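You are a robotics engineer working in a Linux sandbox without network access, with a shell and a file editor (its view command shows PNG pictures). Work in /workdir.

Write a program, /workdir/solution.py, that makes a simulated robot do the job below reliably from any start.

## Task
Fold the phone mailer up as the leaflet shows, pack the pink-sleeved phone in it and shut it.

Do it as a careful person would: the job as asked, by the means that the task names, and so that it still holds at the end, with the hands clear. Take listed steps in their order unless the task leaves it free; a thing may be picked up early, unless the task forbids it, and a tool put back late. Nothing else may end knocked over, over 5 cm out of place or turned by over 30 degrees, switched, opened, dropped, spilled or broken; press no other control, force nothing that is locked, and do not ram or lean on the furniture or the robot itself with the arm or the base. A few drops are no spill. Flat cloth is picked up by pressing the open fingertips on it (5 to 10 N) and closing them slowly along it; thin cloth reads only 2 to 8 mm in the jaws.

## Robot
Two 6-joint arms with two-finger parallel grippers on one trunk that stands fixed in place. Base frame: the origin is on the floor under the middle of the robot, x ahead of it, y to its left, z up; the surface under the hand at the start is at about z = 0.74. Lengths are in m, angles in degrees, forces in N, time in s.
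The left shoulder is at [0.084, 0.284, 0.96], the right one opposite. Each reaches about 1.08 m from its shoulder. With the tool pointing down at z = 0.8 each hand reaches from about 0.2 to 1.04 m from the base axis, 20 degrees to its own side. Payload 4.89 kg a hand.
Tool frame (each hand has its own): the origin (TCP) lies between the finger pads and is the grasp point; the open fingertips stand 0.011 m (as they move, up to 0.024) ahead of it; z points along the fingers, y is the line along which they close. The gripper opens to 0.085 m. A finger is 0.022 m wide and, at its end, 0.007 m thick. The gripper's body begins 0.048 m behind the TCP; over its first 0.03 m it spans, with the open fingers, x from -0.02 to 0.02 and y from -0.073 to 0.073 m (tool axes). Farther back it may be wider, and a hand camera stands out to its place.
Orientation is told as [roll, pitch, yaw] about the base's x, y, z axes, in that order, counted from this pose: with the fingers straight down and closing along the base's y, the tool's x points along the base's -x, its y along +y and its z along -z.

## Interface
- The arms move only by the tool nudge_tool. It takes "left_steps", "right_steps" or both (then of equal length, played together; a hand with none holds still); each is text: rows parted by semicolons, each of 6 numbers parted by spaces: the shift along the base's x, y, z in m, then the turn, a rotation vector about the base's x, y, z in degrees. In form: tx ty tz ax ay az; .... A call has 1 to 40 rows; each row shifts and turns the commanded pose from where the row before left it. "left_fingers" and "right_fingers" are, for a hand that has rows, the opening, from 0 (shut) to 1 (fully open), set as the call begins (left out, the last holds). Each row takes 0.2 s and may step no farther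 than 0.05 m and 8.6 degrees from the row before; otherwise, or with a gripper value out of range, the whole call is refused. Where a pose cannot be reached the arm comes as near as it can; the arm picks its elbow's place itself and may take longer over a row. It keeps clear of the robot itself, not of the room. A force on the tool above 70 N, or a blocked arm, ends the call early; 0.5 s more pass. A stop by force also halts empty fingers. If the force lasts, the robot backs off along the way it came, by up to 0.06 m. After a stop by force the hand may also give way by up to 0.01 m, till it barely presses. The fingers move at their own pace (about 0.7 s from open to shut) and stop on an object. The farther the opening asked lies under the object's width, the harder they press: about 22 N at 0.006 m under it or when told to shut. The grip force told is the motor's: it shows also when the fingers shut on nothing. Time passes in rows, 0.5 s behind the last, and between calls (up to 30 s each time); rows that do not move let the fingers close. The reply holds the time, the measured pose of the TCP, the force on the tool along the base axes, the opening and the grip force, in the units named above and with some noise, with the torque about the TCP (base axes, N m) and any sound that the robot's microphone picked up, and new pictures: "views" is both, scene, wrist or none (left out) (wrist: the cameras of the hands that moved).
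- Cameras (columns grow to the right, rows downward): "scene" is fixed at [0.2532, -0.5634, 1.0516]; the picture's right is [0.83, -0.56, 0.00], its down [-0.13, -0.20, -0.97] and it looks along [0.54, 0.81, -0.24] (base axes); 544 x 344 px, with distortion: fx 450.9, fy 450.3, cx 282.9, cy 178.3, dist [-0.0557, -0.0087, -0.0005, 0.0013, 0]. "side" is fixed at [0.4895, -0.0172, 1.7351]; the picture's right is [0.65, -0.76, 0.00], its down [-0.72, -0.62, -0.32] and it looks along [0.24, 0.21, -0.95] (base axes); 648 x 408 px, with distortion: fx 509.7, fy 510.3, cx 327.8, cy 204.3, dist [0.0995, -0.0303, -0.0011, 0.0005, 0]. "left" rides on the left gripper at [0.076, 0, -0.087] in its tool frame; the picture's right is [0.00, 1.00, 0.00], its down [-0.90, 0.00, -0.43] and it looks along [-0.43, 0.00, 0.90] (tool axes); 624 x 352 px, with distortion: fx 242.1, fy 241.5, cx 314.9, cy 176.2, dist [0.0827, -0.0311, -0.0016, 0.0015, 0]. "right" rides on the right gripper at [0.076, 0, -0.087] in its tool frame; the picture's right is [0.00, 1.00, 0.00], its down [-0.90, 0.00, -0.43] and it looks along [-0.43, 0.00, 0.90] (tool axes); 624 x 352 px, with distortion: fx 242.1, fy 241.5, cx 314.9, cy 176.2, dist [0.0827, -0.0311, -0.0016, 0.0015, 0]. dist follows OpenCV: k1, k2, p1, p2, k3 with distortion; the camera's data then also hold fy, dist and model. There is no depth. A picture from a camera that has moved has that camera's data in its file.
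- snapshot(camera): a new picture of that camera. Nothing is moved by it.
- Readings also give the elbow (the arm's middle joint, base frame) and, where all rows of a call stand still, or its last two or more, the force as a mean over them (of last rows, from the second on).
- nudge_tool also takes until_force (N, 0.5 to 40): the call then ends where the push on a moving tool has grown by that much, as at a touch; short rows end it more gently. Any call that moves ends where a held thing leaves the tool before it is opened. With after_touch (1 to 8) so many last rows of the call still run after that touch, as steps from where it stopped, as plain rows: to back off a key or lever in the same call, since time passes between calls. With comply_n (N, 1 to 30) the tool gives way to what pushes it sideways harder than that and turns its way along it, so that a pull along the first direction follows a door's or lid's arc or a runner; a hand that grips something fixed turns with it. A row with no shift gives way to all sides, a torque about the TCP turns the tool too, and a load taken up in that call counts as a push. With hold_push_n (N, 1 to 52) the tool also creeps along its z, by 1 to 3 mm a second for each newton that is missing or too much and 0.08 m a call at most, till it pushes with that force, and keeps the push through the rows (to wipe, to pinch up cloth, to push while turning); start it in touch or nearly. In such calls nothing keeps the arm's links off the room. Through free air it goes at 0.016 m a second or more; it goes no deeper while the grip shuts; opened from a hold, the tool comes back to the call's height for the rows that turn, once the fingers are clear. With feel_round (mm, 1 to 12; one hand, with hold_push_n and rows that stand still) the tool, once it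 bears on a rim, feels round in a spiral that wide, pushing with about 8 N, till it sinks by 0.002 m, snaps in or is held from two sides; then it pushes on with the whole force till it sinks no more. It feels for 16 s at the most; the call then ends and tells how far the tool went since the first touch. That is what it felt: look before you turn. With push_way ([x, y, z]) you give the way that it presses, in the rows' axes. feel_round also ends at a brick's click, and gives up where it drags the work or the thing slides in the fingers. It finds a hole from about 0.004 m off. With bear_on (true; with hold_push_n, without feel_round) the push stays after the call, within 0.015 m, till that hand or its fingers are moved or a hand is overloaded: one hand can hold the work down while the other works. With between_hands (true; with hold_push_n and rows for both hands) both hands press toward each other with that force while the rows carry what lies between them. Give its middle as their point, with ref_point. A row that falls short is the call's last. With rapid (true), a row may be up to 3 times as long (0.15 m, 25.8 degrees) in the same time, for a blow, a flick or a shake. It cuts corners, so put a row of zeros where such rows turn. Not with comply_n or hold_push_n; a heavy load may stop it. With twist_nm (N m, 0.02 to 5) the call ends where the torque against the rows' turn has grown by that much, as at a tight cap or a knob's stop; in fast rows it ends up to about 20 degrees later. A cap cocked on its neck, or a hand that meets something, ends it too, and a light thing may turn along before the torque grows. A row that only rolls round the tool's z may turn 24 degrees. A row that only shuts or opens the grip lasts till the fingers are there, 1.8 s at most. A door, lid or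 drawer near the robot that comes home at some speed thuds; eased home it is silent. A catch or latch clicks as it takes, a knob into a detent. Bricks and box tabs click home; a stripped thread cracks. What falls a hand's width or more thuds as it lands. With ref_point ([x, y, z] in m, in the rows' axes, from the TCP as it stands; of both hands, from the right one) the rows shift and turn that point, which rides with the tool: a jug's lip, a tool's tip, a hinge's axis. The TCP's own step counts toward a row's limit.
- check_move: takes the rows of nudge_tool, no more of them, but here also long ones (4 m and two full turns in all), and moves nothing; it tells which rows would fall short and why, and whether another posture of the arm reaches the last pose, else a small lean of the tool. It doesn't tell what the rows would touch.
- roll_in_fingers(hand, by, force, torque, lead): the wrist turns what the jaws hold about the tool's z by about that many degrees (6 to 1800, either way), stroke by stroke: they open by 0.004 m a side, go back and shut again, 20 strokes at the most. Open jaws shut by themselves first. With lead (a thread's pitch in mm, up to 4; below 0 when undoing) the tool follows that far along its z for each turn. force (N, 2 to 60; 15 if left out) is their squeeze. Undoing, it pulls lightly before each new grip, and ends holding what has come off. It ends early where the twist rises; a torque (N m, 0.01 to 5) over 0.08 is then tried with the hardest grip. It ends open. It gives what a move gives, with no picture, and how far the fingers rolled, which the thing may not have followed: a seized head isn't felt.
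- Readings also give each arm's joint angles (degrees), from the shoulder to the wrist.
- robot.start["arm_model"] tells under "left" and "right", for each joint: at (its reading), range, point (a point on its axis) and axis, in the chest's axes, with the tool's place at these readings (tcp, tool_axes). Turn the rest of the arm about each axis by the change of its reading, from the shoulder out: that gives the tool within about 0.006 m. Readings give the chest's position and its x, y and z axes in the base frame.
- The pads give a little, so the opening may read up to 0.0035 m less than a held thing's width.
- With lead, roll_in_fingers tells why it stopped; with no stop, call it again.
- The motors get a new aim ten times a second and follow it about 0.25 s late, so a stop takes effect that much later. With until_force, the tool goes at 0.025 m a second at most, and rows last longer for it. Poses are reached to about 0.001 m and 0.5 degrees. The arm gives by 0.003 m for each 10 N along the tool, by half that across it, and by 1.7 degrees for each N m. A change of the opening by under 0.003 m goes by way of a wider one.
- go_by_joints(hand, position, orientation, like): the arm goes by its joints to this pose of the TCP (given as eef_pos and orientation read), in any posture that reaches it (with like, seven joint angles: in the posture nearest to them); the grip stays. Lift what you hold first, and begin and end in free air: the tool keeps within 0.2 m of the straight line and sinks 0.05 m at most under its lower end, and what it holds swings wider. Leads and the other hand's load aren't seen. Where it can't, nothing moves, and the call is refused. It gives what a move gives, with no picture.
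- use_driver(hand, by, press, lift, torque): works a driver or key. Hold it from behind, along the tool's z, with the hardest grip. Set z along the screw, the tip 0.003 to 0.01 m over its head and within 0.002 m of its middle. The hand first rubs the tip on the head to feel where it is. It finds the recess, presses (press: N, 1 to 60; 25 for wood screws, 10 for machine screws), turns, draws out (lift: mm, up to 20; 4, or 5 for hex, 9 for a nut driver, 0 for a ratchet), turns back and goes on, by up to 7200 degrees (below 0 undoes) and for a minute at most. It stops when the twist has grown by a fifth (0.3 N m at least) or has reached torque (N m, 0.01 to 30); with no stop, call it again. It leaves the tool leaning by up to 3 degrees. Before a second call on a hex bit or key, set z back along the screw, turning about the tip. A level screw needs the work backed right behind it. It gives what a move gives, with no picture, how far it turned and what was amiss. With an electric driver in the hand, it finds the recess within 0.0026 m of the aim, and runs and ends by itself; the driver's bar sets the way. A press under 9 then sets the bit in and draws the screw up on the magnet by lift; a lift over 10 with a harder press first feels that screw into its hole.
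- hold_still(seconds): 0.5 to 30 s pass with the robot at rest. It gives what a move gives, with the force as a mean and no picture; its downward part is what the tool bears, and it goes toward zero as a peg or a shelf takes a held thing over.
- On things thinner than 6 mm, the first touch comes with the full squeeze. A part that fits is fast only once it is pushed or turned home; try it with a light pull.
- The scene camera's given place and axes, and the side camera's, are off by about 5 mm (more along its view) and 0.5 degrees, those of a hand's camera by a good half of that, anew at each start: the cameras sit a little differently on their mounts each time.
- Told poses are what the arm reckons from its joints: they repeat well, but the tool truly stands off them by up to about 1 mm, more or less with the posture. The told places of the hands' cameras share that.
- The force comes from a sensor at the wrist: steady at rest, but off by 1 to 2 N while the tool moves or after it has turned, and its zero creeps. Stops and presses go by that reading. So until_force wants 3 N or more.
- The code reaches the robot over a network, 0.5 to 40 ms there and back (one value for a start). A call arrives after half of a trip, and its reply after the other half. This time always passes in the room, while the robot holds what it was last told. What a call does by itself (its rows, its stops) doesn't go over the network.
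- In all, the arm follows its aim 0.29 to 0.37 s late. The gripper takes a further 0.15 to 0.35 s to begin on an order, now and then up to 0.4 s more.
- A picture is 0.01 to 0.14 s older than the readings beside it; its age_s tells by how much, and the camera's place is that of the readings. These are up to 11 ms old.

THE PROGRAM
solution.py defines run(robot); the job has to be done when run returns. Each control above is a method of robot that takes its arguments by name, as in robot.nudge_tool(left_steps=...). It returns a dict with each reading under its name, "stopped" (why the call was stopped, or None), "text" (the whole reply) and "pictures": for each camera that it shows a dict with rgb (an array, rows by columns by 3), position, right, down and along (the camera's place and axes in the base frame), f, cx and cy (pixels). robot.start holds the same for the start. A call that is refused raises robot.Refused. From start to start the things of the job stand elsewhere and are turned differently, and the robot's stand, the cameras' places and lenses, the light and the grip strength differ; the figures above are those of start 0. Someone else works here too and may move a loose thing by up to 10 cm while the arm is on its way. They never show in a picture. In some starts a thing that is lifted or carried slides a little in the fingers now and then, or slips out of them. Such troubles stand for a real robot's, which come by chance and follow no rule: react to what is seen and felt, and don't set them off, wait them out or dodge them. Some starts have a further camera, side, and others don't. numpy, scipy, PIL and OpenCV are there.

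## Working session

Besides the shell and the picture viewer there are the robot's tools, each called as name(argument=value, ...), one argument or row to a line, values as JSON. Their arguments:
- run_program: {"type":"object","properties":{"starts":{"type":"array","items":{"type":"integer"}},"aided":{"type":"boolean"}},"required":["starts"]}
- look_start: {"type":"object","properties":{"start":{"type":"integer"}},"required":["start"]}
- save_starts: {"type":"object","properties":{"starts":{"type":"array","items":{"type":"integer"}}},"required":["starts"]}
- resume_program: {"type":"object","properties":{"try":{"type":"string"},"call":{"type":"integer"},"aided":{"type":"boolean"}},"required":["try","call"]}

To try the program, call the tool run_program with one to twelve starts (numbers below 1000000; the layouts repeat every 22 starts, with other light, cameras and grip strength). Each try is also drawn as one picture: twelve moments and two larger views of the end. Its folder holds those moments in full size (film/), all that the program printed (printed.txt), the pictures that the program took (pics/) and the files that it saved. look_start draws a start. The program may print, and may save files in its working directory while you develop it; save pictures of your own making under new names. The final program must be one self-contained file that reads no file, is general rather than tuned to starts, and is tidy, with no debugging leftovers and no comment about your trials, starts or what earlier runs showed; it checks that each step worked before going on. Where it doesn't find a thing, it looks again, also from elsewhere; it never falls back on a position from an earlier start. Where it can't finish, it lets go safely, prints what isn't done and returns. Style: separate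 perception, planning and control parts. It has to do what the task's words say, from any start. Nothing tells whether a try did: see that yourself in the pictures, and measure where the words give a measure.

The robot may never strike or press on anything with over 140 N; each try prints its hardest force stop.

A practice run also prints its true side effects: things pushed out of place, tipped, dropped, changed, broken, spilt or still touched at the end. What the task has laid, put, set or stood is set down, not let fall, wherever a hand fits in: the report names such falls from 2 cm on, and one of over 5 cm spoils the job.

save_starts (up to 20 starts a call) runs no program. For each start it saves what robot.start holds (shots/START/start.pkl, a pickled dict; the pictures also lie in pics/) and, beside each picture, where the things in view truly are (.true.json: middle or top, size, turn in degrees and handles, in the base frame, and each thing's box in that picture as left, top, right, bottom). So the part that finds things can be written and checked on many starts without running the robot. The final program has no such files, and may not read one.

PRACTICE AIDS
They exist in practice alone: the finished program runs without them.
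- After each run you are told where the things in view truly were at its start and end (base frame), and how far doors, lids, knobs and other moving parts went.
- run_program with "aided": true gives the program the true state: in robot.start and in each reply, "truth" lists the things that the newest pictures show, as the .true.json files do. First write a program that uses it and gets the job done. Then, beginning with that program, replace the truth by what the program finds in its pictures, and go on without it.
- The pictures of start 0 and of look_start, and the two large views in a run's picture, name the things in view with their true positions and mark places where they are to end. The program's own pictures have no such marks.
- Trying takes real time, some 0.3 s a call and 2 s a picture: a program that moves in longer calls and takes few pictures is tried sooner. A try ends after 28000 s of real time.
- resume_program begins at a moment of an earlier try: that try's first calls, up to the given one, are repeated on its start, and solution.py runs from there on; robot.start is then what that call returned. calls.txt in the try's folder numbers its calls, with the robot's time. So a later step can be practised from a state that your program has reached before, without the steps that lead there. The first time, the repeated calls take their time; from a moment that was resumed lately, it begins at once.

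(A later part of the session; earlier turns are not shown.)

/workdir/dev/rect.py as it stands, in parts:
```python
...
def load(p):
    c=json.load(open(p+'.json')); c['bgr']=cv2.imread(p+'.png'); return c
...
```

```bash
cd /workdir; cat dev/ops.py
```

```text
def steps(a,b,d): return np.linspace(a,b,int(np.ceil(abs(b-a)/d))+1)
class Hinge:
    def __init__(s,p,out): s.p=np.array(p,float); s.o=unit(out); s.ax=np.cross(s.o,Z)
    def rad(s,t): return s.o*cosd(t)+Z*sind(t)
    def tan(s,t): return -s.o*sind(t)+Z*cosd(t)
    def at(s,t,r,a=0,off=-1.5): return s.p+r*s.rad(t)+off*s.tan(t)+a*s.ax
def face(C,R,push,ov,g=0,side=0):
    "tip centre so that the finger's face toward `push` passes C, ov from the tip"
    cs=corners(R,g,side); k=cs@push; c=cs[k>k.max()-3].mean(0)
    return C+R[:,2]*ov-c-push*(k.max()-c@push),R
def onto(C,R,push): return C-push*sup(R,push),R
def align(a,b):
    c=np.cross(a,b); n=np.linalg.norm(c)
    return np.eye(3) if n<1e-9 else Rot.from_rotvec(c/n*np.arctan2(n,a@b)).as_matrix()
def edge_lift(b,h,H,r,a,n,R,N,top,tag=''):
    def P(t,s,dz=0):
        T=rv(H.ax*t); e=np.cross(Z,n); Q=align(e,T@e)
        return face(H.at(t,r,a)-s*(T@n)+(T@Z)*0.3+Z*dz,Q@R,-Q@n,0)
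    b.mv(h,P(0,-8,40),P(0,-6,0),g=0); f0=b.F(h); sq=N*0.3
    for i in range(4):
        b.mv(h,P(0,sq),v=5); f=(b.F(h)-f0)@n
        if abs(f-N)<1.5: break
        sq+=np.clip((N-f)*0.42,-3,3)
    b.say(tag+' sq %.1f'%sq,h)
    b.mv(h,*[P(t,sq) for t in steps(0,top,min(10,800/r))[1:]],tag=tag+' up'); b.angles()
    f=np.linalg.norm(b.F(h)-f0)
    b.mv(h,P(top,-6),v=10)
    if f<3 and not hasattr(b.r,'worst'): print('lost edge'); raise Stop()
def crease(b,w,H,a,R,t0,top,wait):
    Q=lambda t:onto(H.at(t,np.interp(t,[100,170],[34,40]),a,-1),R,H.tan(t))
    t=top+6; b.mv(w,*[Q(x) for x in steps(t0,t,10)])
    for i in range(4):
        p,M=b.meas(w); c=corners(M)+p-H.p; u=c@H.o; z=c[:,2]
        th=np.degrees(np.arctan2(z,u)+np.arcsin(1.5/np.hypot(u,z))).max()-3
        if th>top-1.5 or t>top+24: break
        t+=min(10,(top-th)*1.4); b.mv(w,Q(t),w=4)
    b.say('crease %.0f %.0f'%(t,th),w); b.angles()
    b.note(b.r.hold_still(seconds=wait))
    b.mv(w,*[Q(x) for x in steps(t,75,12)[1:]])
def back_wall(b,w,k,s,top=151):
    H=Hinge((0,59,1.5),Y); n=unit((s*15,43,0)); a=s*113; r=101.7
    b.hold(k,(0,-30),att(-90,-s*35,-20),30,(-2*s,-8))
    R=att(-90-s*19)
    edge_lift(b,w,Hinge((0,112,1.5),Y),r,a,n,R,12,38,tag='lid'); b.angles()
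    R=att(-90-s*19,s*25)
    P=lambda al,be,sq:face(H.at(al,53,a,0)+(r-sq)*H.rad(al+be)-1.5*H.tan(al+be),R,-n,15)
    b.mv(w,(P(0,11,-12)[0]+Z*40,R),P(0,11,-8),v=25); b.mv(w,P(0,11,2),tag='lid2')
    R2=att(-90,s*30,15)
    b.mv(w,*[P(t,np.interp(t,[0,12],[11,21]),2) for t in steps(0,68,5)[1:]],tag='lid85'); b.angles()
    Q=lambda t,r,a:face(H.at(t,r,a,1),R2,H.tan(t),0)
    b.mv(w,Q(108,125,s*100),Q(102,42,s*55),v=15,tag='down'); b.angles()
    crease(b,w,H,s*50,R2,102,top,25); p,_=b.at(w)
    b.mv(w,(p+A(s*60,40,0),R2),(A(s*210,130,70),att(-90,s*30))); b.angles('back done')
def front_wall(b,w,k,s,top=149):
    H=Hinge((0,-59,1.5),-Y); a=-s*35; r=53
    b.unhold(k); b.hold(k,(s*5,14),att(-90,-s*35),30,(0,8))
    R=att(-90)
    b.mv(w,(A(s*210,-140,90),R))
    edge_lift(b,w,H,r,a,-Y,R,15,48,tag='front'); b.angles()
    R=att(-90,0,-15); n=-R[:,0]
    P=lambda t,sq:face(H.at(t,r,a)-sq*H.rad(t),R,n,9)
    b.mv(w,(P(18,-10)[0]+Z*20,R),(P(18,0)[0]-Y*8,R),v=20)
    path=[P(t,np.interp(t,[20,40,60],[3,3,0])) for t in steps(18,70,10)]
    def Q(t):
        R=att(-90,s*np.interp(t,[80,110],[0,25]),-15)
        return face(H.at(t,43,a,1),R,H.tan(t),0)
    b.mv(w,*path,*[Q(t) for t in steps(80,110,10)])
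    crease(b,w,H,a,Q(110)[1],115,top,25); p,R=b.at(w)
    b.mv(w,(p+A(0,-20,10),R)); b.angles('front done')
def ear(b,w,s,e,phi=89,top=166):
    "e=-1 front, +1 back"
    up=A(0,e*cosd(phi),sind(phi)); m=A(0,-e*sind(phi),cosd(phi)); H=A(s*100,e*59,0)
    def P(t,off=0):
        R=att(-90,s*np.interp(t,[80,130],[48,35]),-e*np.interp(t,[100,150],[0,18]))
        d=s*X*cosd(t)+m*sind(t); n=-s*X*sind(t)+m*cosd(t)
        c=corners(R); k=c[np.argmax(c@n)]; r=np.interp(t,[0,90,140],[42,35,40])
        q=H+r*d-n*(sup(R,n)+1+off)-d*(k@d)*np.interp(t,[90,140],[0,1])
        q[2]=sup(R,-Z)+np.interp(t,[30,90],[12,6.5])
        return q,R
    p,R=P(-48,8)
    b.mv(w,(p+A(s*70,e*30,60),R),(p+A(0,e*15,0),R),(p,R))
    b.mv(w,*[P(t) for t in steps(-48,top,12)],tag='ear'); b.angles()
    b.note(b.r.hold_still(seconds=10))
    b.mv(w,*[P(t) for t in steps(top,75,15)[1:]]); b.shift(w,A(s*50,0,70)); b.angles('ear done')
def upright(b,w,s):
    for e in(1,-1):
        R=att(-90+s*90,0,-8*(e>0)); P=lambda y,z:(A(s*96,e*y,z),R)
        b.mv(w,P(34,80),P(34,60)); b.mv(w,P(33,54),P(26,48.5),v=3,tag='top'); b.angles(); b.mv(w,P(26,80)); b.angles()
def side_wall(b,w,s):
    H=Hinge((s*103,0,1.5),s*X); R=att(-90+s*90); n=s*X
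    b.mv(w,(A(s*240,0,70),R))
    edge_lift(b,w,Hinge((s*159,0,1.5),n),54,0,n,R,12,56,tag='side'); b.angles()
    side_raise(b,w,s); side_ridge(b,w,s); side_roll(b,w,s)
def chain(s,R,g=0):
    H=Hinge((s*103,0,1.5),s*X); n=s*X; sd=int(np.sign(R[:,1]@(-n))) if g else 0
    def P(al,b1,b2,d=37,sq=0,lead=0):
        ga=al+b1+b2
        T=H.p+53.3*H.rad(al)+6.7*H.rad(al+b1)
        if ga<80: return face(T+(50-sq)*H.rad(ga)-1.5*H.tan(ga),R,-n,13,g,sd)
        C=T+d*H.rad(ga); cs=corners(R,g,sd); t=H.tan(ga); c=cs.mean(0)
        return C-c-t*(((cs-c)@t).max()+1.5-lead),R
    return P
def side_raise(b,w,s):
    R=att(-90+s*90); P=chain(s,R)
    p,R=P(0,0,17)
    b.mv(w,(p+A(s*15,0,30),R),(p+s*10*X,R),v=25)
    b.mv(w,P(0,0,17,sq=2),v=6,tag='touch')
    b.mv(w,*[P(al,*np.interp(al,[0,20],[0,1])*A(11,17)+A(0,17),sq=2) for al in steps(0,40,7)[1:]],tag='side 40'); b.angles()
    b.mv(w,*[P(al,11,30,37,lead=1) for al in steps(40,90,7)[1:]],tag='side up'); b.angles()
    b.mv(w,(A(s*150,0,92),R),(A(s*195,0,80),R),(A(s*195,0,64),R),v=20); b.angles('free')
def side_ridge(b,w,s):
    def E(x,z,lean=0):
        R=att(-90+s*90,s*lean); return A(s*x,0,z)+R[:,0]*11,R
    b.mv(w,E(185,64,25)); b.mv(w,E(104,64,25),v=12,tag='E'); b.angles()
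    for x,z,l in((96,62,15),(90,56,0),(88,47,0)):
        b.mv(w,E(x,z,l),v=4,tag='E%d'%z); b.angles('',(w,'side'))
    b.note(b.r.hold_still(seconds=8))
    b.mv(w,E(90,60),E(110,90),E(140,115),v=15); b.angles('released',(w,'side'))
def side_roll(b,w,s):
    def O(x,z,l,g):
        return A(s*(x-g/2*cosd(l)),0,z+g/2*sind(l)),att(-90,s*l)
    b.mv(w,O(200,75,48,55),O(195,40,48,55),g=55)
    for x,z in((150,39),(125,35),(105,28)):
        b.mv(w,O(x,z,48,55),v=8,tag='in%d'%x); b.angles('',(w,'side'))
    side_close(b,w,s)
def side_close(b,w,s):
    def O(x,z,l,g):
        return A(s*(x-g/2*cosd(l)),0,z+g/2*sind(l)),att(-90,s*l)
    for l,g,z in((30,48,28),(15,40,28),(0,35,22),(0,35,6),(0,22,6),(0,14,6),(0,8,6)):
        b.mv(w,*[O(104.8,z,l,max(g,9.7))]*2,g=g,v=6,w=6)
    b.say('pinch',w); V=O(104.8,6,0,9.7)
    b.mv(w,*[V]*3,g=13); b.mv(w,*[V]*3,g=24); b.shift(w,Z*80); b.angles('locked',(w,))
    seat(b,w,s)
def seat(b,w,s):
    R=att(-90+s*90); P=lambda z:(A(s*98,0,z),R)
    b.mv(w,P(85),P(62),g=0); rep=b.mv(w,P(47),v=3,tag='seat'); b.angles('',(w,'side'))
    b.note(b.r.hold_still(seconds=10)); b.mv(w,P(62),v=6); b.mv(w,P(110)); b.angles('seated',(w,'side'))
def swap(b,w,s,x=20,lean=20):
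    "w (working on side s so far) takes over the hold; returns the new worker"
    k='left' if w=='right' else 'right'
    b.unhold(k); b.go({k:[(A(-s*30,0,110),b.at(k)[1]),(A(-s*200,0,130),att(-90,-s*35))],w:[(A(s*110,-10,130),att(-90,s*lean))]},{k:0,w:0})
    b.hold(w,(s*x,0),att(-90,s*lean),30,(6*s,0)); return k
class Lid:
    def __init__(s,back):
        s.R=rv([-back,0,0]); s.h=A(0,61,54.4)
    def pose(s,x,q,a,R): return s.h+s.R@A(x,-q,a),s.R@R
def wing(b,w,s,back=26):
    L=Lid(back); R=att(-90+s*90,s*35)
    def T(t,out=0):
        Q=rv(-s*t*Z); p=A(s*92,0,72)+Q@(s*16*X-R[:,2]*out)
        return L.pose(p[0],-p[1],p[2],Q@R)
    b.mv(w,(T(0,60)[0]+A(s*30,-30,20),T(0)[1]),T(0,55),g=50); b.mv(w,T(0),v=20); b.mv(w,*[T(0)]*4,g=0,tag='wing grip'); b.angles()
    b.mv(w,*[T(t) for t in steps(0,115,8)[1:]],tag='twist'); b.angles()
    b.mv(w,*[T(t) for t in steps(115,62,8)[1:]]); b.mv(w,*[T(62)]*3,g=30); b.mv(w,T(62,50),v=20); b.angles('twisted')
    R=att(-90+s*90,s*48); P=lambda x,q,g:L.pose(s*x,q+g/2,72,R)
    b.mv(w,P(165,-8,34),P(135,-8,34),g=34); b.mv(w,P(85,-6,34),v=8,tag='in'); b.angles()
    b.mv(w,P(80,-2,26),P(80,-2,26),P(66,-2,26),g=26,v=6,tag='in'); b.angles()
    b.mv(w,*[P(66,-2,16)]*3,g=16); b.mv(w,*[P(66,-2,9)]*3,g=7,tag='pinch'); b.angles()
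    b.note(b.r.hold_still(seconds=8))
    b.mv(w,*[P(66,-2,28)]*2,g=28,v=5);b.mv(w,*[P(66,-3,56)]*2,g=56,v=5)
    b.mv(w,P(150,-3,56)); b.angles('wing done')
def flap(b,w,s,back=27):
    def P(Lb,psi,c=10):
        C=Lid(Lb).pose(s*45,0,115,np.eye(3))[0]; R=att(-90+s*90,0,-psi)
        return C-R[:,2]*c,R
    p,R=P(back+5,0)
    b.mv(w,(p+A(s*100,0,70),R),(p+Z*70,R),g=70); b.mv(w,(p,R),v=20); b.mv(w,*[(p,R)]*4,g=0,tag='flap grip'); b.angles()
    b.mv(w,*[P(back+5+t*(50-back),45*t) for t in steps(0,1,.15)[1:]],w=5,tag='twist'); b.angles()
    b.mv(w,*[P(back+t*(55-back),22+23*t) for t in steps(1,0,.25)[1:]],w=5)
    b.mv(w,*[P(back,22)]*3,g=40); b.mv(w,P(back,22,70)); b.angles('flap done')
def phone(b,w):
    t=b.truth['pink-sleeved phone']; p=b.Rb.T@(np.array(t['centre'])-b.ob)*1000
    yaw=t['yaw']+90-np.degrees(np.arctan2(b.Rb[1,0],b.Rb[0,0])); cam=(yaw+90)%180+90; R=att(cam)
    P=lambda z:(A(p[0],p[1],z),R)
    b.mv(w,P(130),g=85); b.mv(w,P(40)); b.mv(w,P(8),v=10); b.mv(w,*[P(8)]*4,g=50,tag='grip')
    b.mv(w,P(100),v=20,tag='lift'); R=att(180)
    b.mv(w,(A(-150,-25,100),R),(A(0,-15,100),R),v=25); b.mv(w,(A(0,-3,60),R),(A(0,-3,16),R),v=15)
    b.mv(w,(A(0,-3,10.3),R),v=2,tag='set'); b.mv(w,*[(A(0,-3,10.3),R)]*4,g=65); b.mv(w,(A(0,-10,80),R),(A(-60,-30,150),R),v=20); b.angles('packed')
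def shut(b,w,k,s,back=27):
    b.hold(k,(-s*101,-5),att(-90,-s*35),35,(0,0),z0=56.3)
    g=36; x=-s*15; h=A(x,61,54.4); D=lambda t:A(0,-sind(t),cosd(t))
    def P(L,th,c=25,lead=0):
        R=att(-90+s*90,0,-np.interp(L,[-10,30,45,60,72],[18,0,0,11,23])); n=D(L+th+90)
        cs=corners(R,g,int(np.sign(-R[1,1]))); k=cs[np.argmax(cs@n)]*A(0,1,1)
        return h+115*D(L)+c*D(L+th)+n*(lead-1.5)-k,R
    p,R=P(-back,50,lead=-15)
    b.mv(w,(p+A(s*100,-90,60),R),(p+A(0,-30,50),R),(p,R),g=g)
    TH=lambda L:np.interp(L,[-back,-back+15,15,45,58],[50,65,78,92,110])
    for L0,L1 in((-back,15),(15,45),(45,60),(60,67),(67,73)):
        b.mv(w,*[P(L,TH(L),lead=np.interp(L,[0,58],[1,3.5])) for L in steps(L0,L1,6)[1:]],v=12,tag='L%d'%L1); b.angles('',('side','scene'))
    p,R=b.at(w); b.mv(w,(p+A(0,-14,-2),R),v=4,tag='off'); b.angles('',('side','scene'))
    R=att(-90+s*90,0,-30); Q=lambda z:(A(x,-33-g/2*cosd(30),z-g/2*sind(30)),R)
    b.mv(w,Q(75),Q(53),v=6,tag='down'); b.angles('',('side','scene'))
    b.note(b.r.hold_still(seconds=10)); b.mv(w,Q(62),v=3); b.angles('',('side','scene')); b.mv(w,Q(130)); b.unhold(k)
    b.note(b.r.hold_still(seconds=10)); b.angles('end',('side','scene'))
def drag(b,w,x,y,yaw):
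    for i in range(3):
        b.note(b.r.snapshot(camera='side')); b.frame(); m=b.truth['phone mailer']
        d=b.Rb.T@(A(x,y,.74)-b.ob)*1000; a=(yaw-m['yaw']+180)%360-180; print('off',d,a)
        if np.linalg.norm(d)<5 and abs(a)<1.5: break
        R=att(-90-a/2); b.mv(w,(A(0,0,60),R),(A(0,0,8),R),g=85); b.mv(w,(A(0,0,2),R),v=3)
        turns=np.ceil(max(0,abs(a)*5-np.linalg.norm(d))/150)
        path=[(d*t+25*A(np.sin(2*np.pi*turns*t),0,0)+25*A(0,np.cos(2*np.pi*turns*t)-1,0)+Z*2,rv(Z*a*t)@R) for t in np.linspace(0,1,int(4+10*turns))[1:]]
        b.mv(w,path[0][:0] or (A(0,0,-1),R),v=3,tag='press')
        b.mv(w,*[(p-Z*3.5,Q) for p,Q in path],v=15,tag='dragged'); b.shift(w,Z*150)
```

```bash
cd /workdir; cat dev/fake.py; cat dev/tsee.py; cat dev/e6.py; cat dev/diag.py
```

```text
"""dry run of solution.py: kinematics only"""
import sys, pickle, json, numpy as np, importlib.util
from scipy.spatial.transform import Rotation as Rot
R0=np.diag([-1.,1,-1]); Z=np.array([0,0,1.])
def ik(h,p,R):
    sg=1 if h=='right' else -1
    S=np.array([0.06,-0.42*sg,0.96]); z=R[:,2]; W=p-0.242*z-S
    phi=np.arctan2(W[1],W[0])-np.arcsin(sg*0.134/np.hypot(W[0],W[1]))
    r=np.array([np.cos(phi),np.sin(phi),0]); n=np.array([-r[1],r[0],0])
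    a5=np.cross(z,n); s5=np.linalg.norm(a5); a5/=s5
    J=W-0.1*a5; u,v=J@r,J[2]; d=np.hypot(u,v)
    c=np.clip((d*d-.425**2-.392**2)/(2*.425*.392),-1,1); q3=np.arccos(c)
    el=np.arctan2(v,u)+np.arctan2(.392*np.sin(q3),.425+.392*np.cos(q3))
    q2=90-np.degrees(el); q4=q2+np.degrees(q3)+np.degrees(np.arctan2(a5[2],a5@r))
    x=R[:,0]; q6=sg*np.degrees(np.arctan2(np.cross(-a5,x)@z,-a5@x))
    E=S+.425*(np.cos(el)*r+np.sin(el)*Z)+sg*.007*n
    return dict(q=[sg*np.degrees(phi),q2,np.degrees(q3),q4,np.degrees(np.arccos(-sg*z@n)),q6],d=d,E=E,J4=S+J-sg*.127*n,J5=S+J,W=S+W)
def boxes(g):
    "tool frame mm: (centre, half, R)"
    a=24+np.sqrt(57.5**2-(g/2-5.7)**2)-57.2; B=[]; I=np.eye(3)
    def link(p,q,hw,ht):
        p,q=np.array([0,*p]),np.array([0,*q]); d=q-p; L=np.linalg.norm(d); d/=L
        B.append(((p+q)/2,np.array([hw,ht,L/2+ht*.7]),np.c_[[1,0,0],np.cross(d,[1,0,0]),d]))
    t=(85-g)/85*.8
    for s in(1,-1):
        y=g/2
        B.append((np.array([0,s*(y+3.75),a-18.75]),np.array([11,3.75,18.75]),I))
        link((s*(y+8),a-22),(s*(y+9),a-42),11,4)
        link((s*(y+8),a-44.5),(s*(y+25.5),a-51),13.5,6)
        link((s*(y+7.5),a-44.5),(s*13.2,-77.5),19.5,5)
        D=(s*(30.6+31.7*np.cos(t-.119)),-83.5+31.7*np.sin(t-.119))
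        link((s*(y+25.5),a-51),D,12,6); link(D,(s*30.6,-83.5),12,7)
    B.append((np.array([0,0,-72.]),np.array([20,38,9.]),I))
    B.append((np.array([0,0,-110.]),np.array([36,40,30.]),I))
    B.append((np.array([0,0,-190.]),np.array([37,37,50.]),I))
    C=np.c_[[0,1,0],[-.9,0,-.43],[-.43,0,.9]]
    B.append((np.array([76,0,-87.])-11.5*C[:,2],np.array([21,21,11.5]),C))
    return B
G=np.array([(a,b,c) for a in(-1,0,1) for b in(-1,0,1) for c in(-1,-.5,0,.5,1)])
def solid(p,R,g): return [(p*1000+R@c,h,R@Q) for c,h,Q in boxes(g)]
def pts(B): return np.vstack([c+(G*h)@Q.T for c,h,Q in B])
def dist(P,B):
    out=[]
    for c,h,Q in B:
        q=np.abs((P-c)@Q)-h; out.append(np.linalg.norm(np.maximum(q,0),axis=1)+np.minimum(q.max(1),0))
    return np.min(out,0)
def armballs(k):
    P=[k['E']+(k['J4']-k['E'])*t for t in np.linspace(0,1,9)]+[(k['J4']+k['J5'])/2,k['J5'],(k['J5']+k['W'])/2,k['W']]
    return np.array(P)*1000
class Refused(Exception): pass
class Fake:
    Refused=Refused
    def __init__(s,k):
        s.start=pickle.load(open(f'/workdir/shots/{k}/start.pkl','rb')); T={}
        for c in('scene','side','left','right'):
            for t in json.load(open(f'/workdir/shots/{k}/pics/000_{c}.true.json'))['things']: T[t['name']]=t
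        s.T=list(T.values()); s.start['truth']=s.T; s.t=0; s.n=0
        s.p={h:np.array(s.start[h+'_eef_pos']) for h in('left','right')}
        s.R={h:Rot.from_euler('xyz',s.start[h+'_orientation'],degrees=True).as_matrix()@R0 for h in s.p}
        s.g={h:85. for h in s.p}; s.q6={h:0 for h in s.p}; s.worst=dict(hands=1e9,arms=1e9,d=0)
    def rep(s):
        o=dict(stopped=None,text='',time_s=s.t,truth=s.T,pictures={})
        for h in s.p:
            o[h+'_eef_pos']=list(s.p[h]); o[h+'_orientation']=list(Rot.from_matrix(s.R[h]@R0).as_euler('xyz',degrees=True))
            low=pts(solid(s.p[h],s.R[h],s.g[h]))[:,2].min()
            o[h+'_ft_force']=[0,0,max(0,743-low)*2.8]; o[h+'_opening']=s.g[h]/1000; o[h+'_wrist_torque']=[0,0,0]; o[h+'_finger_force']=0
        return o
    def snapshot(s,camera): return s.rep()
    def hold_still(s,seconds): s.t+=seconds; return s.rep()
    def nudge_tool(s,**a):
        s.n+=1; rows={h:[np.array(r.split(),float) for r in a[h+'_steps'].split(';')] for h in s.p if a.get(h+'_steps')}
        for h in rows:
            if a.get(h+'_fingers') is not None: s.g[h]=a[h+'_fingers']*85
        n=len(next(iter(rows.values()))); s.t+=.2*n+.5; warn={}
        for i in range(n):
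            for h in rows:
                r=rows[h][i]; s.p[h]=s.p[h]+r[:3]; s.R[h]=Rot.from_rotvec(np.radians(r[3:])).as_matrix()@s.R[h]
            K={h:ik(h,s.p[h],s.R[h]) for h in s.p}; B={h:solid(s.p[h],s.R[h],s.g[h]) for h in s.p}
            for h,k in K.items():
                if k['d']>.805: warn[h+' reach']=max(warn.get(h+' reach',0),round(k['d'],3))
                if abs(k['q'][5])>170 or abs(k['q'][5]-s.q6[h])>100: warn[h+' q6']=round(k['q'][5])
                s.q6[h]=k['q'][5]; s.worst['d']=max(s.worst['d'],k['d'])
                if k['J4'][2]<.81: warn[h+' wrist low']=round(k['J4'][2],3)
                if pts(B[h][2:6]+B[h][8:])[:,2].min()<748: warn[h+' body low']=1
            d=min(dist(pts(B['left']),B['right']).min(),dist(pts(B['right']),B['left']).min())
            L,R=armballs(K['left']),armballs(K['right'])
            e=min(np.linalg.norm(L[:,None]-R,axis=2).min()-110,dist(L,B['right']).min()-55,dist(R,B['left']).min()-55)
            s.worst['hands']=min(s.worst['hands'],d); s.worst['arms']=min(s.worst['arms'],e)
            if d<8: warn['hands']=min(warn.get('hands',99),round(d))
            if e<20: warn['arms']=min(warn.get('arms',99),round(e))
        if warn:
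            import traceback
            ln=[f'{f.name}:{f.lineno}' for f in traceback.extract_stack() if 'solution' in f.filename][1:-1]
            sys.stderr.write(f'WARN call {s.n} {ln} {warn}\n')
        return s.rep()
if __name__=='__main__':
    import io,contextlib
    sp=importlib.util.spec_from_file_location('solution','/workdir/solution.py'); m=importlib.util.module_from_spec(sp); sp.loader.exec_module(m)
    for k in sys.argv[1:]:
        f=Fake(int(k))
        with contextlib.redirect_stdout(io.StringIO()): m.run(f)
        print(k,'calls',f.n,'t',round(f.t),{a:round(b,3) for a,b in f.worst.items()})
import pickle,json,time,sys
exec(open('src/a_geometry.py').read()+open('src/b_see.py').read())
np.set_printoptions(precision=1,suppress=True,linewidth=200)
for s in range(22):
    st=pickle.load(open(f'shots/{s}/start.pkl','rb')); t0=time.time()
    T={t['name']:t for c in('scene','side','left','right') for t in json.load(open(f'shots/{s}/pics/000_{c}.true.json'))['things']}
    m=T['phone mailer']; p=T['pink-sleeved phone']; M=Frame(vec(*m['centre'])*1000,m['yaw']); P=Frame(vec(*p['centre'])*1000,p['yaw']+90)
    V=[View(n,st['pictures'][n]) for n in('left','right','scene')]
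    b=find_blank(V,740); e=find_table_edge(V,b)
    er=lambda f,G,w=360:'%5.1f %5.1f %5.1f'%(*G.from_base(f.origin)[:2],(f.yaw-G.yaw+w/2)%w-w/2)
    line=f'{s:2d} '+er(b,M)+' edge %5.1f %.0f'%(e.yaw,e.origin@heading(e.yaw))
    for v in V[:2]:
        f,n=fit_edges([v],blank_edges(),search_edges(v,blank_edges(),b,12,4)); line+=f' |{v.name[0]} '+er(f,M)+' n%3d'%n
    for v in V:
        q=find_phone(v,740); line+=' |p '+(er(q.frame,P,180)+' '+str(q.whole)[0] if q else '-')
    print(line,'%.1fs'%(time.time()-t0))
def test(b,w,px,d,a,N,g,v,cam=0):
    b.note(b.r.snapshot(camera='side')); b.frame(); Rb,ob=b.Rb,b.ob
    R=att(cam); p=A(px,0,0)
    b.mv(w,(p+Z*60,R),(p+Z*7,R),g=g); f0=b.F(w); z=3-N*.36
    b.mv(w,(p+Z*z,R),v=3); f1=b.F(w)-f0
    b.mv(w,*[(A(*d,0)*t+rv(Z*a*t)@p+Z*z,rv(Z*a*t)@R) for t in np.linspace(0,1,7)[1:]],v=v,w=v*.4); f2=b.F(w)-f0; o=b.last[w+'_opening']
    b.shift(w,Z*12,v=6); b.shift(w,Z*150)
    b.note(b.r.snapshot(camera='side')); b.note(b.r.snapshot(camera=w)); b.frame(); Q=Rb.T@b.Rb
    print(f'px {px} N {N} g {g} v {v} cam {cam}: want',d,a,'got',(Rb.T@(b.ob-ob)*1000)[:2],'%.1f'%np.degrees(np.arctan2(Q[1,0],Q[0,0])),'F',f1,f2,'o %.1f'%(o*1000))
def main(b):
    w='right'
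    test(b,w,0,(0,-30),0,15,85,8,-90)
    test(b,w,0,(30,0),0,15,60,8,-90)
    test(b,w,0,(-30,0),0,15,0,8,-90)
    test(b,w,130,(0,0),25,12,85,8)
    test(b,w,130,(0,0),-25,18,85,8)
    test(b,w,130,(30,0),0,12,85,8)
    test(b,w,130,(-30,20),15,12,85,15)
    test(b,w,188,(0,0),-20,12,85,8)
    test(b,w,130,(0,0),20,12,70,8)
import time,sys
exec(''.join(open(f'src/{n}.py').read() for n in('a_geometry','b_see','c_paths','d_plan')))
def ops(side):
    f=lambda ms:[p for m in ms for p in m.poses]
    w=lambda F:f(F.lift.moves()+F.rise+F.overfold.moves()+[F.leave])
    wf=wing_fold(side)
    return dict(back=w(back_wall_fold(side)),front=w(front_wall_fold(side)),earF=f(ear_moves(side,-1)),earB=f(ear_moves(side,1)),up=f(upright_moves(side)),
      rais=f(side_lift(side).moves()+side_raise_moves(side)),roll=f(side_roll_moves(side)),seat=f(side_seat_moves(side)),twist=f(wf.take+wf.fold[:3]),pinch=f(wf.fold[3:]),
      flap=f(sum(flap_fold(side),[])),shut=f(shut_moves(side)),park=[park_pose(side)],
      Hback=f(hold_moves(back_wall_hold(side))),Hfront=f(hold_moves(front_wall_hold(side))),Hbase=f(hold_moves(base_hold(side))),Hrim=f(hold_moves(rim_hold(side))))
ST=['back front earF earB park Hback Hfront Hbase','earF earB up rais roll seat park Hbase','up rais roll seat twist pinch park Hbase','twist pinch flap shut park Hbase Hrim']
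def state(hand,poses,O,Yw):
    t,c,w=(spin(part,Yw) for part in zip(*[(p,a[:,0],a[:,2]) for p,a in poses])); return arm_state(hand,t+O[:,None],c,w)
def diag(e,th,st,side,hand,dy=None):
    edge=Frame((*(heading(th)*e)[:2],740),th)
    G=grid(np.arange(40,181,10.),np.arange(-300,301,25.),np.arange(0,360,10.) if dy is None else [dy]); O=edge.to_base(np.c_[G[:,:2],0*G[:,0]]); Yw=G[:,2]+th
    oh=-edge.from_base(spin(grid([-105,105],[-61,61],[0]),Yw)+O[:,None])[...,0].min(1)+4
    ok=(oh<=(0 if st==3 else 45))&(spin([side*X],Yw)[:,0]@unit(SHOULDERS[hand]-SHOULDERS[other(hand)])>.3); G,O,Yw=G[ok],O[ok],Yw[ok]
    P=ops(side); S={n:state(other(hand) if n[0]=='H' else hand,P[n],O,Yw) for n in ST[st].split()}
    i=np.max([S[n][0].max(1) for n in S],0).argmin()
    print(e,th,'stage',st,side,hand,G[i],' '.join('%s:%d'%(n,S[n][0][i].max())+('(%d..%d)'%(S[n][1][i][0],S[n][1][i][np.abs(S[n][1][i]).argmax()]) if np.abs(S[n][1][i]).max()>150 else '') for n in S))
if __name__=='__main__':
    for e in(565,612):
        for st in(2,3):
            for side in(1,-1): diag(e,-45,st,side,'right')
    for st in range(4): diag(615,0,st,1,'right',270)
```

```bash
cd /workdir; ls shots/6/pics; ls runs | tail -5; cat dev/rect.py; python3 - <<'E'
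import json,pickle
for s in range(22):
    import glob
    T={t['name']:t for f in glob.glob(f'shots/{s}/pics/*.true.json') for t in json.load(open(f))['things']}
    m=T['phone mailer'];p=T['pink-sleeved phone']
    st=pickle.load(open(f'shots/{s}/start.pkl','rb'))
    print(s,m['centre'][:2],m['yaw'],'phone',p['centre'][:2],p['yaw'],'L',st['left_eef_pos'],'R',st['right_eef_pos'],st['left_orientation'][2],st['right_orientation'][2],list(st['pictures']), [ (n,[round(x,2) for x in t['centre'][:2]]) for n,t in T.items() if 'mailer' not in n and 'pink' not in n])
E
```

```text
000_left.json
000_left.png
000_left.true.json
000_right.json
000_right.png
000_right.true.json
000_scene.json
000_scene.png
000_scene.true.json
000_side.json
000_side.png
000_side.true.json
033_start1
034_start9
035_start9
036_start9
037_start9
import cv2, json, numpy as np
def load(p):
    c=json.load(open(p+'.json')); c['bgr']=cv2.imread(p+'.png'); return c
def proj(c,P):
    P=np.asarray(P,float); d=P-np.array(c['position'])
    x=d@np.array(c['right']); y=d@np.array(c['down']); z=d@np.array(c['along'])
    x=x/z; y=y/z; k1,k2,p1,p2,k3=c['dist']; r2=x*x+y*y; g=1+k1*r2+k2*r2*r2+k3*r2**3
    u=c['f']*(x*g+2*p1*x*y+p2*(r2+2*x*x))+c['cx']; v=c['fy']*(y*g+p1*(r2+2*y*y)+2*p2*x*y)+c['cy']
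    bad=(z<=0)|(r2>2.6)
    return np.stack([np.where(bad,-1e4,u),np.where(bad,-1e4,v)],-1)
def rect(c,o,yaw,x0,x1,y0,y1,s=3,z=0.743):
    X,Y=np.meshgrid(np.arange(x0,x1,1/s),np.arange(y1,y0,-1/s)); a=np.radians(yaw)
    P=np.stack([o[0]+(X*np.cos(a)-Y*np.sin(a))/1000,o[1]+(X*np.sin(a)+Y*np.cos(a))/1000,np.full_like(X,z)],-1)
    uv=proj(c,P).astype(np.float32)
    return cv2.remap(c['bgr'],uv[...,0],uv[...,1],cv2.INTER_CUBIC)
def grid(im,x0,x1,y0,y1,s,step=20):
    for x in range(int(np.ceil(x0/step)*step),x1,step):
        u=int((x-x0)*s); cv2.line(im,(u,0),(u,8),(0,255,255),1); cv2.putText(im,str(x),(u-10,20),0,0.35,(0,255,255),1)
        for y in range(int(np.ceil(y0/step)*step),y1,step): cv2.circle(im,(u,int((y1-y)*s)),1,(0,255,255),-1)
    for y in range(int(np.ceil(y0/step)*step),y1,step):
        v=int((y1-y)*s); cv2.putText(im,str(y),(2,v+3),0,0.35,(0,255,255),1)
    return im
0 [0.734, 0.03] -112.0 phone [0.656, 0.398] -143.0 L [0.6335, 0.3854, 0.9933] R [0.6274, -0.1348, 0.9882] -0.1 -0.1 ['scene', 'right', 'left', 'side'] []
1 [0.759, 0.046] -129.0 phone [0.74, 0.314] 128.0 L [0.6274, 0.3516, 0.981] R [0.539, -0.1533, 1.0698] 0.0 -0.1 ['scene', 'right', 'left', 'side'] []
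2 [0.763, -0.014] -110.0 phone [0.815, 0.348] 106.0 L [0.5764, 0.3899, 0.9733] R [0.6652, -0.2034, 1.0245] -0.6 0.0 ['scene', 'right', 'left', 'side'] []
3 [0.745, -0.055] -77.0 phone [0.694, 0.408] 115.0 L [0.5278, 0.3334, 0.9779] R [0.5311, -0.1813, 0.9982] -0.1 -0.2 ['scene', 'right', 'left', 'side'] []
4 [0.607, 0.386] -50.0 phone [0.325, 0.658] -106.0 L [0.2051, 0.7819, 1.0723] R [0.5603, 0.0111, 1.0101] 0.0 0.0 ['scene', 'right', 'left', 'side'] []
5 [0.752, 0.131] -71.0 phone [0.857, 0.428] 55.0 L [0.4928, 0.4295, 1.0398] R [0.6165, -0.0585, 1.0232] -0.1 -0.1 ['scene', 'right', 'left', 'side'] []
6 [0.436, -0.632] -109.0 phone [0.694, -0.31] -59.0 L [0.5592, -0.0386, 1.0321] R [0.4748, -0.545, 1.0187] 0.0 0.0 ['scene', 'right', 'left', 'side'] []
7 [0.778, 0.25] 151.0 phone [0.699, 0.498] 66.0 L [0.4639, 0.557, 1.0161] R [0.5589, -0.0405, 1.0599] -0.1 -0.1 ['scene', 'right', 'left', 'side'] []
8 [0.479, -0.571] -108.0 phone [0.674, -0.317] -116.0 L [0.4666, -0.085, 0.9809] R [0.4424, -0.492, 1.0804] 0.0 0.0 ['scene', 'right', 'left', 'side'] []
9 [0.719, 0.025] -92.0 phone [0.719, 0.349] 103.0 L [0.5331, 0.3952, 0.9868] R [0.5538, -0.0876, 0.9804] 0.0 -0.1 ['scene', 'right', 'left', 'side'] []
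10 [0.745, 0.048] -83.0 phone [0.76, 0.317] -111.0 L [0.6427, 0.3472, 1.0587] R [0.5371, -0.1601, 1.0611] 0.0 -0.1 ['scene', 'right', 'left', 'side'] []
11 [0.566, -0.563] -151.0 phone [0.682, -0.351] 13.0 L [0.5574, -0.0595, 1.0253] R [0.3772, -0.4932, 1.0327] 0.0 0.0 ['scene', 'right', 'left', 'side'] []
12 [0.742, 0.014] -109.0 phone [0.818, 0.293] -158.0 L [0.555, 0.2882, 1.0779] R [0.6192, -0.247, 1.0626] 0.0 0.0 ['scene', 'right', 'left', 'side'] []
13 [0.731, -0.047] -76.0 phone [0.792, 0.327] 166.0 L [0.2871, 0.541, 0.9954] R [0.6048, -0.1925, 1.0064] -0.1 -0.1 ['scene', 'right', 'left', 'side'] []
14 [0.738, 0.037] -88.0 phone [0.75, 0.34] 159.0 L [0.5262, 0.3598, 0.9898] R [0.5506, -0.1016, 1.0157] 0.0 0.0 ['scene', 'right', 'left', 'side'] []
15 [0.722, -0.026] -77.0 phone [0.868, 0.244] -118.0 L [0.7064, 0.3132, 0.9903] R [0.6889, -0.2871, 1.0586] 0.0 -0.1 ['scene', 'right', 'left', 'side'] []
16 [0.765, -0.033] -116.0 phone [0.781, 0.383] -30.0 L [0.5849, 0.3312, 0.9944] R [0.6052, -0.1322, 1.0177] -0.1 -0.1 ['scene', 'right', 'left', 'side'] []
17 [0.719, 0.006] -80.0 phone [0.782, 0.346] 81.0 L [0.5207, 0.3546, 0.9788] R [0.6267, -0.162, 1.047] -0.1 0.0 ['scene', 'right', 'left', 'side'] []
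18 [0.766, 0.121] -65.0 phone [0.847, 0.35] 137.0 L [0.6757, 0.3934, 1.0363] R [0.5474, -0.1162, 1.0388] -0.1 -0.3 ['scene', 'right', 'left', 'side'] []
19 [0.716, 0.064] -65.0 phone [0.769, 0.411] 91.0 L [0.5503, 0.4434, 1.0453] R [0.6234, -0.1406, 0.9886] 0.0 0.0 ['scene', 'right', 'left', 'side'] []
20 [0.75, 0.047] -71.0 phone [0.863, 0.332] 100.0 L [0.6357, 0.4817, 1.0398] R [0.653, -0.2088, 1.011] 0.0 -0.1 ['scene', 'right', 'left', 'side'] []
21 [0.767, -0.242] -170.0 phone [0.956, -0.02] 170.0 L [0.645, 0.0502, 1.0043] R [0.5568, -0.3736, 0.999] 0.0 0.0 ['scene', 'right', 'left', 'side'] []
```

View /workdir/shots/6/pics/000_side.png

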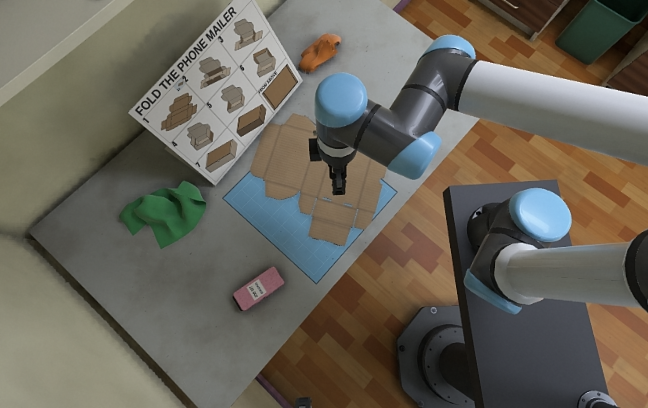

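```bash
cd /workdir; ls runs/037_start9; cat runs/037_start9/printed.txt | head -40; ls runs/036_start9 runs/036_start9/pics | head -50; cat runs/036_start9/printed.txt
```

```text
calls.txt
film
film.png
pics
printed.txt
solution.py
px 0 N 15 g 85 v 8 cam -90: want (0, -30) 0 got [ -1.  -24.2] -0.2 F [ 1.9 -3.9 12. ] [0.8 2.7 7.5] o 86.0
   !! ['stopped in row 2 (right hand): the held thing left the tool; the commanded pose is now the measured one']
px 0 N 15 g 60 v 8 cam -90: want (30, 0) 0 got [14.5  0.7] 0.7 F [ 1.2 -3.9 11.3] [-4.8 -1.5  9.6] o 61.9
px 0 N 15 g 0 v 8 cam -90: want (-30, 0) 0 got [-14.6   2.8] -0.5 F [ 1.8 -3.4 11.9] [ 4.3 -0.9 12. ] o 0.0
px 130 N 12 g 85 v 8 cam 0: want (0, 0) 25 got [-0.4  9.2] 17.5 F [ 1.4 -3.3  9.9] [ 0.2 -4.   8.7] o 86.0
px 130 N 18 g 85 v 8 cam 0: want (0, 0) -25 got [-1.  -8.3] -17.2 F [ 1.1 -3.9 14. ] [ 1.7  5.1 10.5] o 86.5
px 130 N 12 g 85 v 8 cam 0: want (30, 0) 0 got [26.   0.3] 0.7 F [ 1.4 -3.   9.7] [-4.6  0.2  9.2] o 86.0
px 130 N 12 g 85 v 15 cam 0: want (-30, 20) 15 got [-22.5  17.7] 10.4 F [ 1.6 -2.7 11.2] [ 3.3 -3.3 11.4] o 86.0
px 188 N 12 g 85 v 8 cam 0: want (0, 0) -20 got [-1.2 -1.4] -14.0 F [ 0.4 -3.3 10.3] [0.1 3.5 7.5] o 85.7
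   !! ['stopped in row 2 (right hand): the held thing left the tool; the commanded pose is now the measured one']
px 130 N 12 g 70 v 8 cam 0: want (0, 0) 20 got [ 0.  11.1] 11.7 F [ 1.8 -1.1  9.6] [ 1.9 -4.1 10.7] o 72.0
runs/036_start9:
calls.txt
film
film.png
pics
printed.txt
solution.py

runs/036_start9/pics:
364_side.json
364_side.png
365_side.json
365_side.png
366_side.json
366_side.png
367_left.json
367_left.png
376_side.json
376_side.png
377_scene.json
377_scene.png
379_side.json
379_side.png
380_scene.json
380_scene.png
382_side.json
382_side.png
383_scene.json
383_scene.png
385_side.json
385_side.png
386_scene.json
386_scene.png
388_side.json
388_side.png
389_scene.json
389_scene.png
392_side.json
392_side.png
393_scene.json
393_scene.png
395_side.json
395_side.png
396_scene.json
396_scene.png
399_side.json
399_side.png
400_scene.json
400_scene.png
404_side.json
  <> box -0.0 -0.0 1.0 -90.0 0 BW=86 FW=91 LBE=90 LIW=91 LLW=103 LOW=90 LWT=88 L=-24 RBE=90 RIW=91 RLW=97 ROW=90 RWT=88 TF=46
[hold] t=537 L -102.1 -4.6 54.9 F 0.2 0.2 32.8
[L15] t=545 R -15.3 30.3 169.0 F 0.2 -1.0 5.0 o 36.1
  <> L=11 TF=87
[L45] t=547 R -15.5 -19.7 119.9 F -0.2 -4.7 8.0 o 37.5
  <> box 1.0 -0.0 1.0 -90.0 0 LBE=91 L=48 RFE=90 TF=86
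[L60] t=549 R -15.5 -25.4 93.3 F 0.6 -7.4 7.8 o 38.4
  <> BW=84 L=65 TF=99
[L67] t=550 R -15.4 -28.8 81.2 F 0.7 -5.0 5.1 o 38.4
  <> L=72 TF=100
[L73] t=551 R -15.4 -30.8 72.0 F 0.8 -5.8 4.9 o 38.4
  <> L=78
   !! ['stopped in row 4 (right hand): the held thing left the tool; the commanded pose is now the measured one']
[off] t=553 R -15.0 -42.7 68.5 F 0.3 -0.6 3.3 o 36.1
  <> box 5.0 -0.0 1.0 -90.0 0 BW=86 L=81 TF=95
[down] t=555 R -15.4 -47.9 44.3 F -0.4 -1.8 3.6 o 36.1
  <> box 6.0 -0.0 1.0 -90.0 0 L=95 TF=84
  <> box 6.0 -1.0 1.0 -90.0 0
  <end> LBE=90
```

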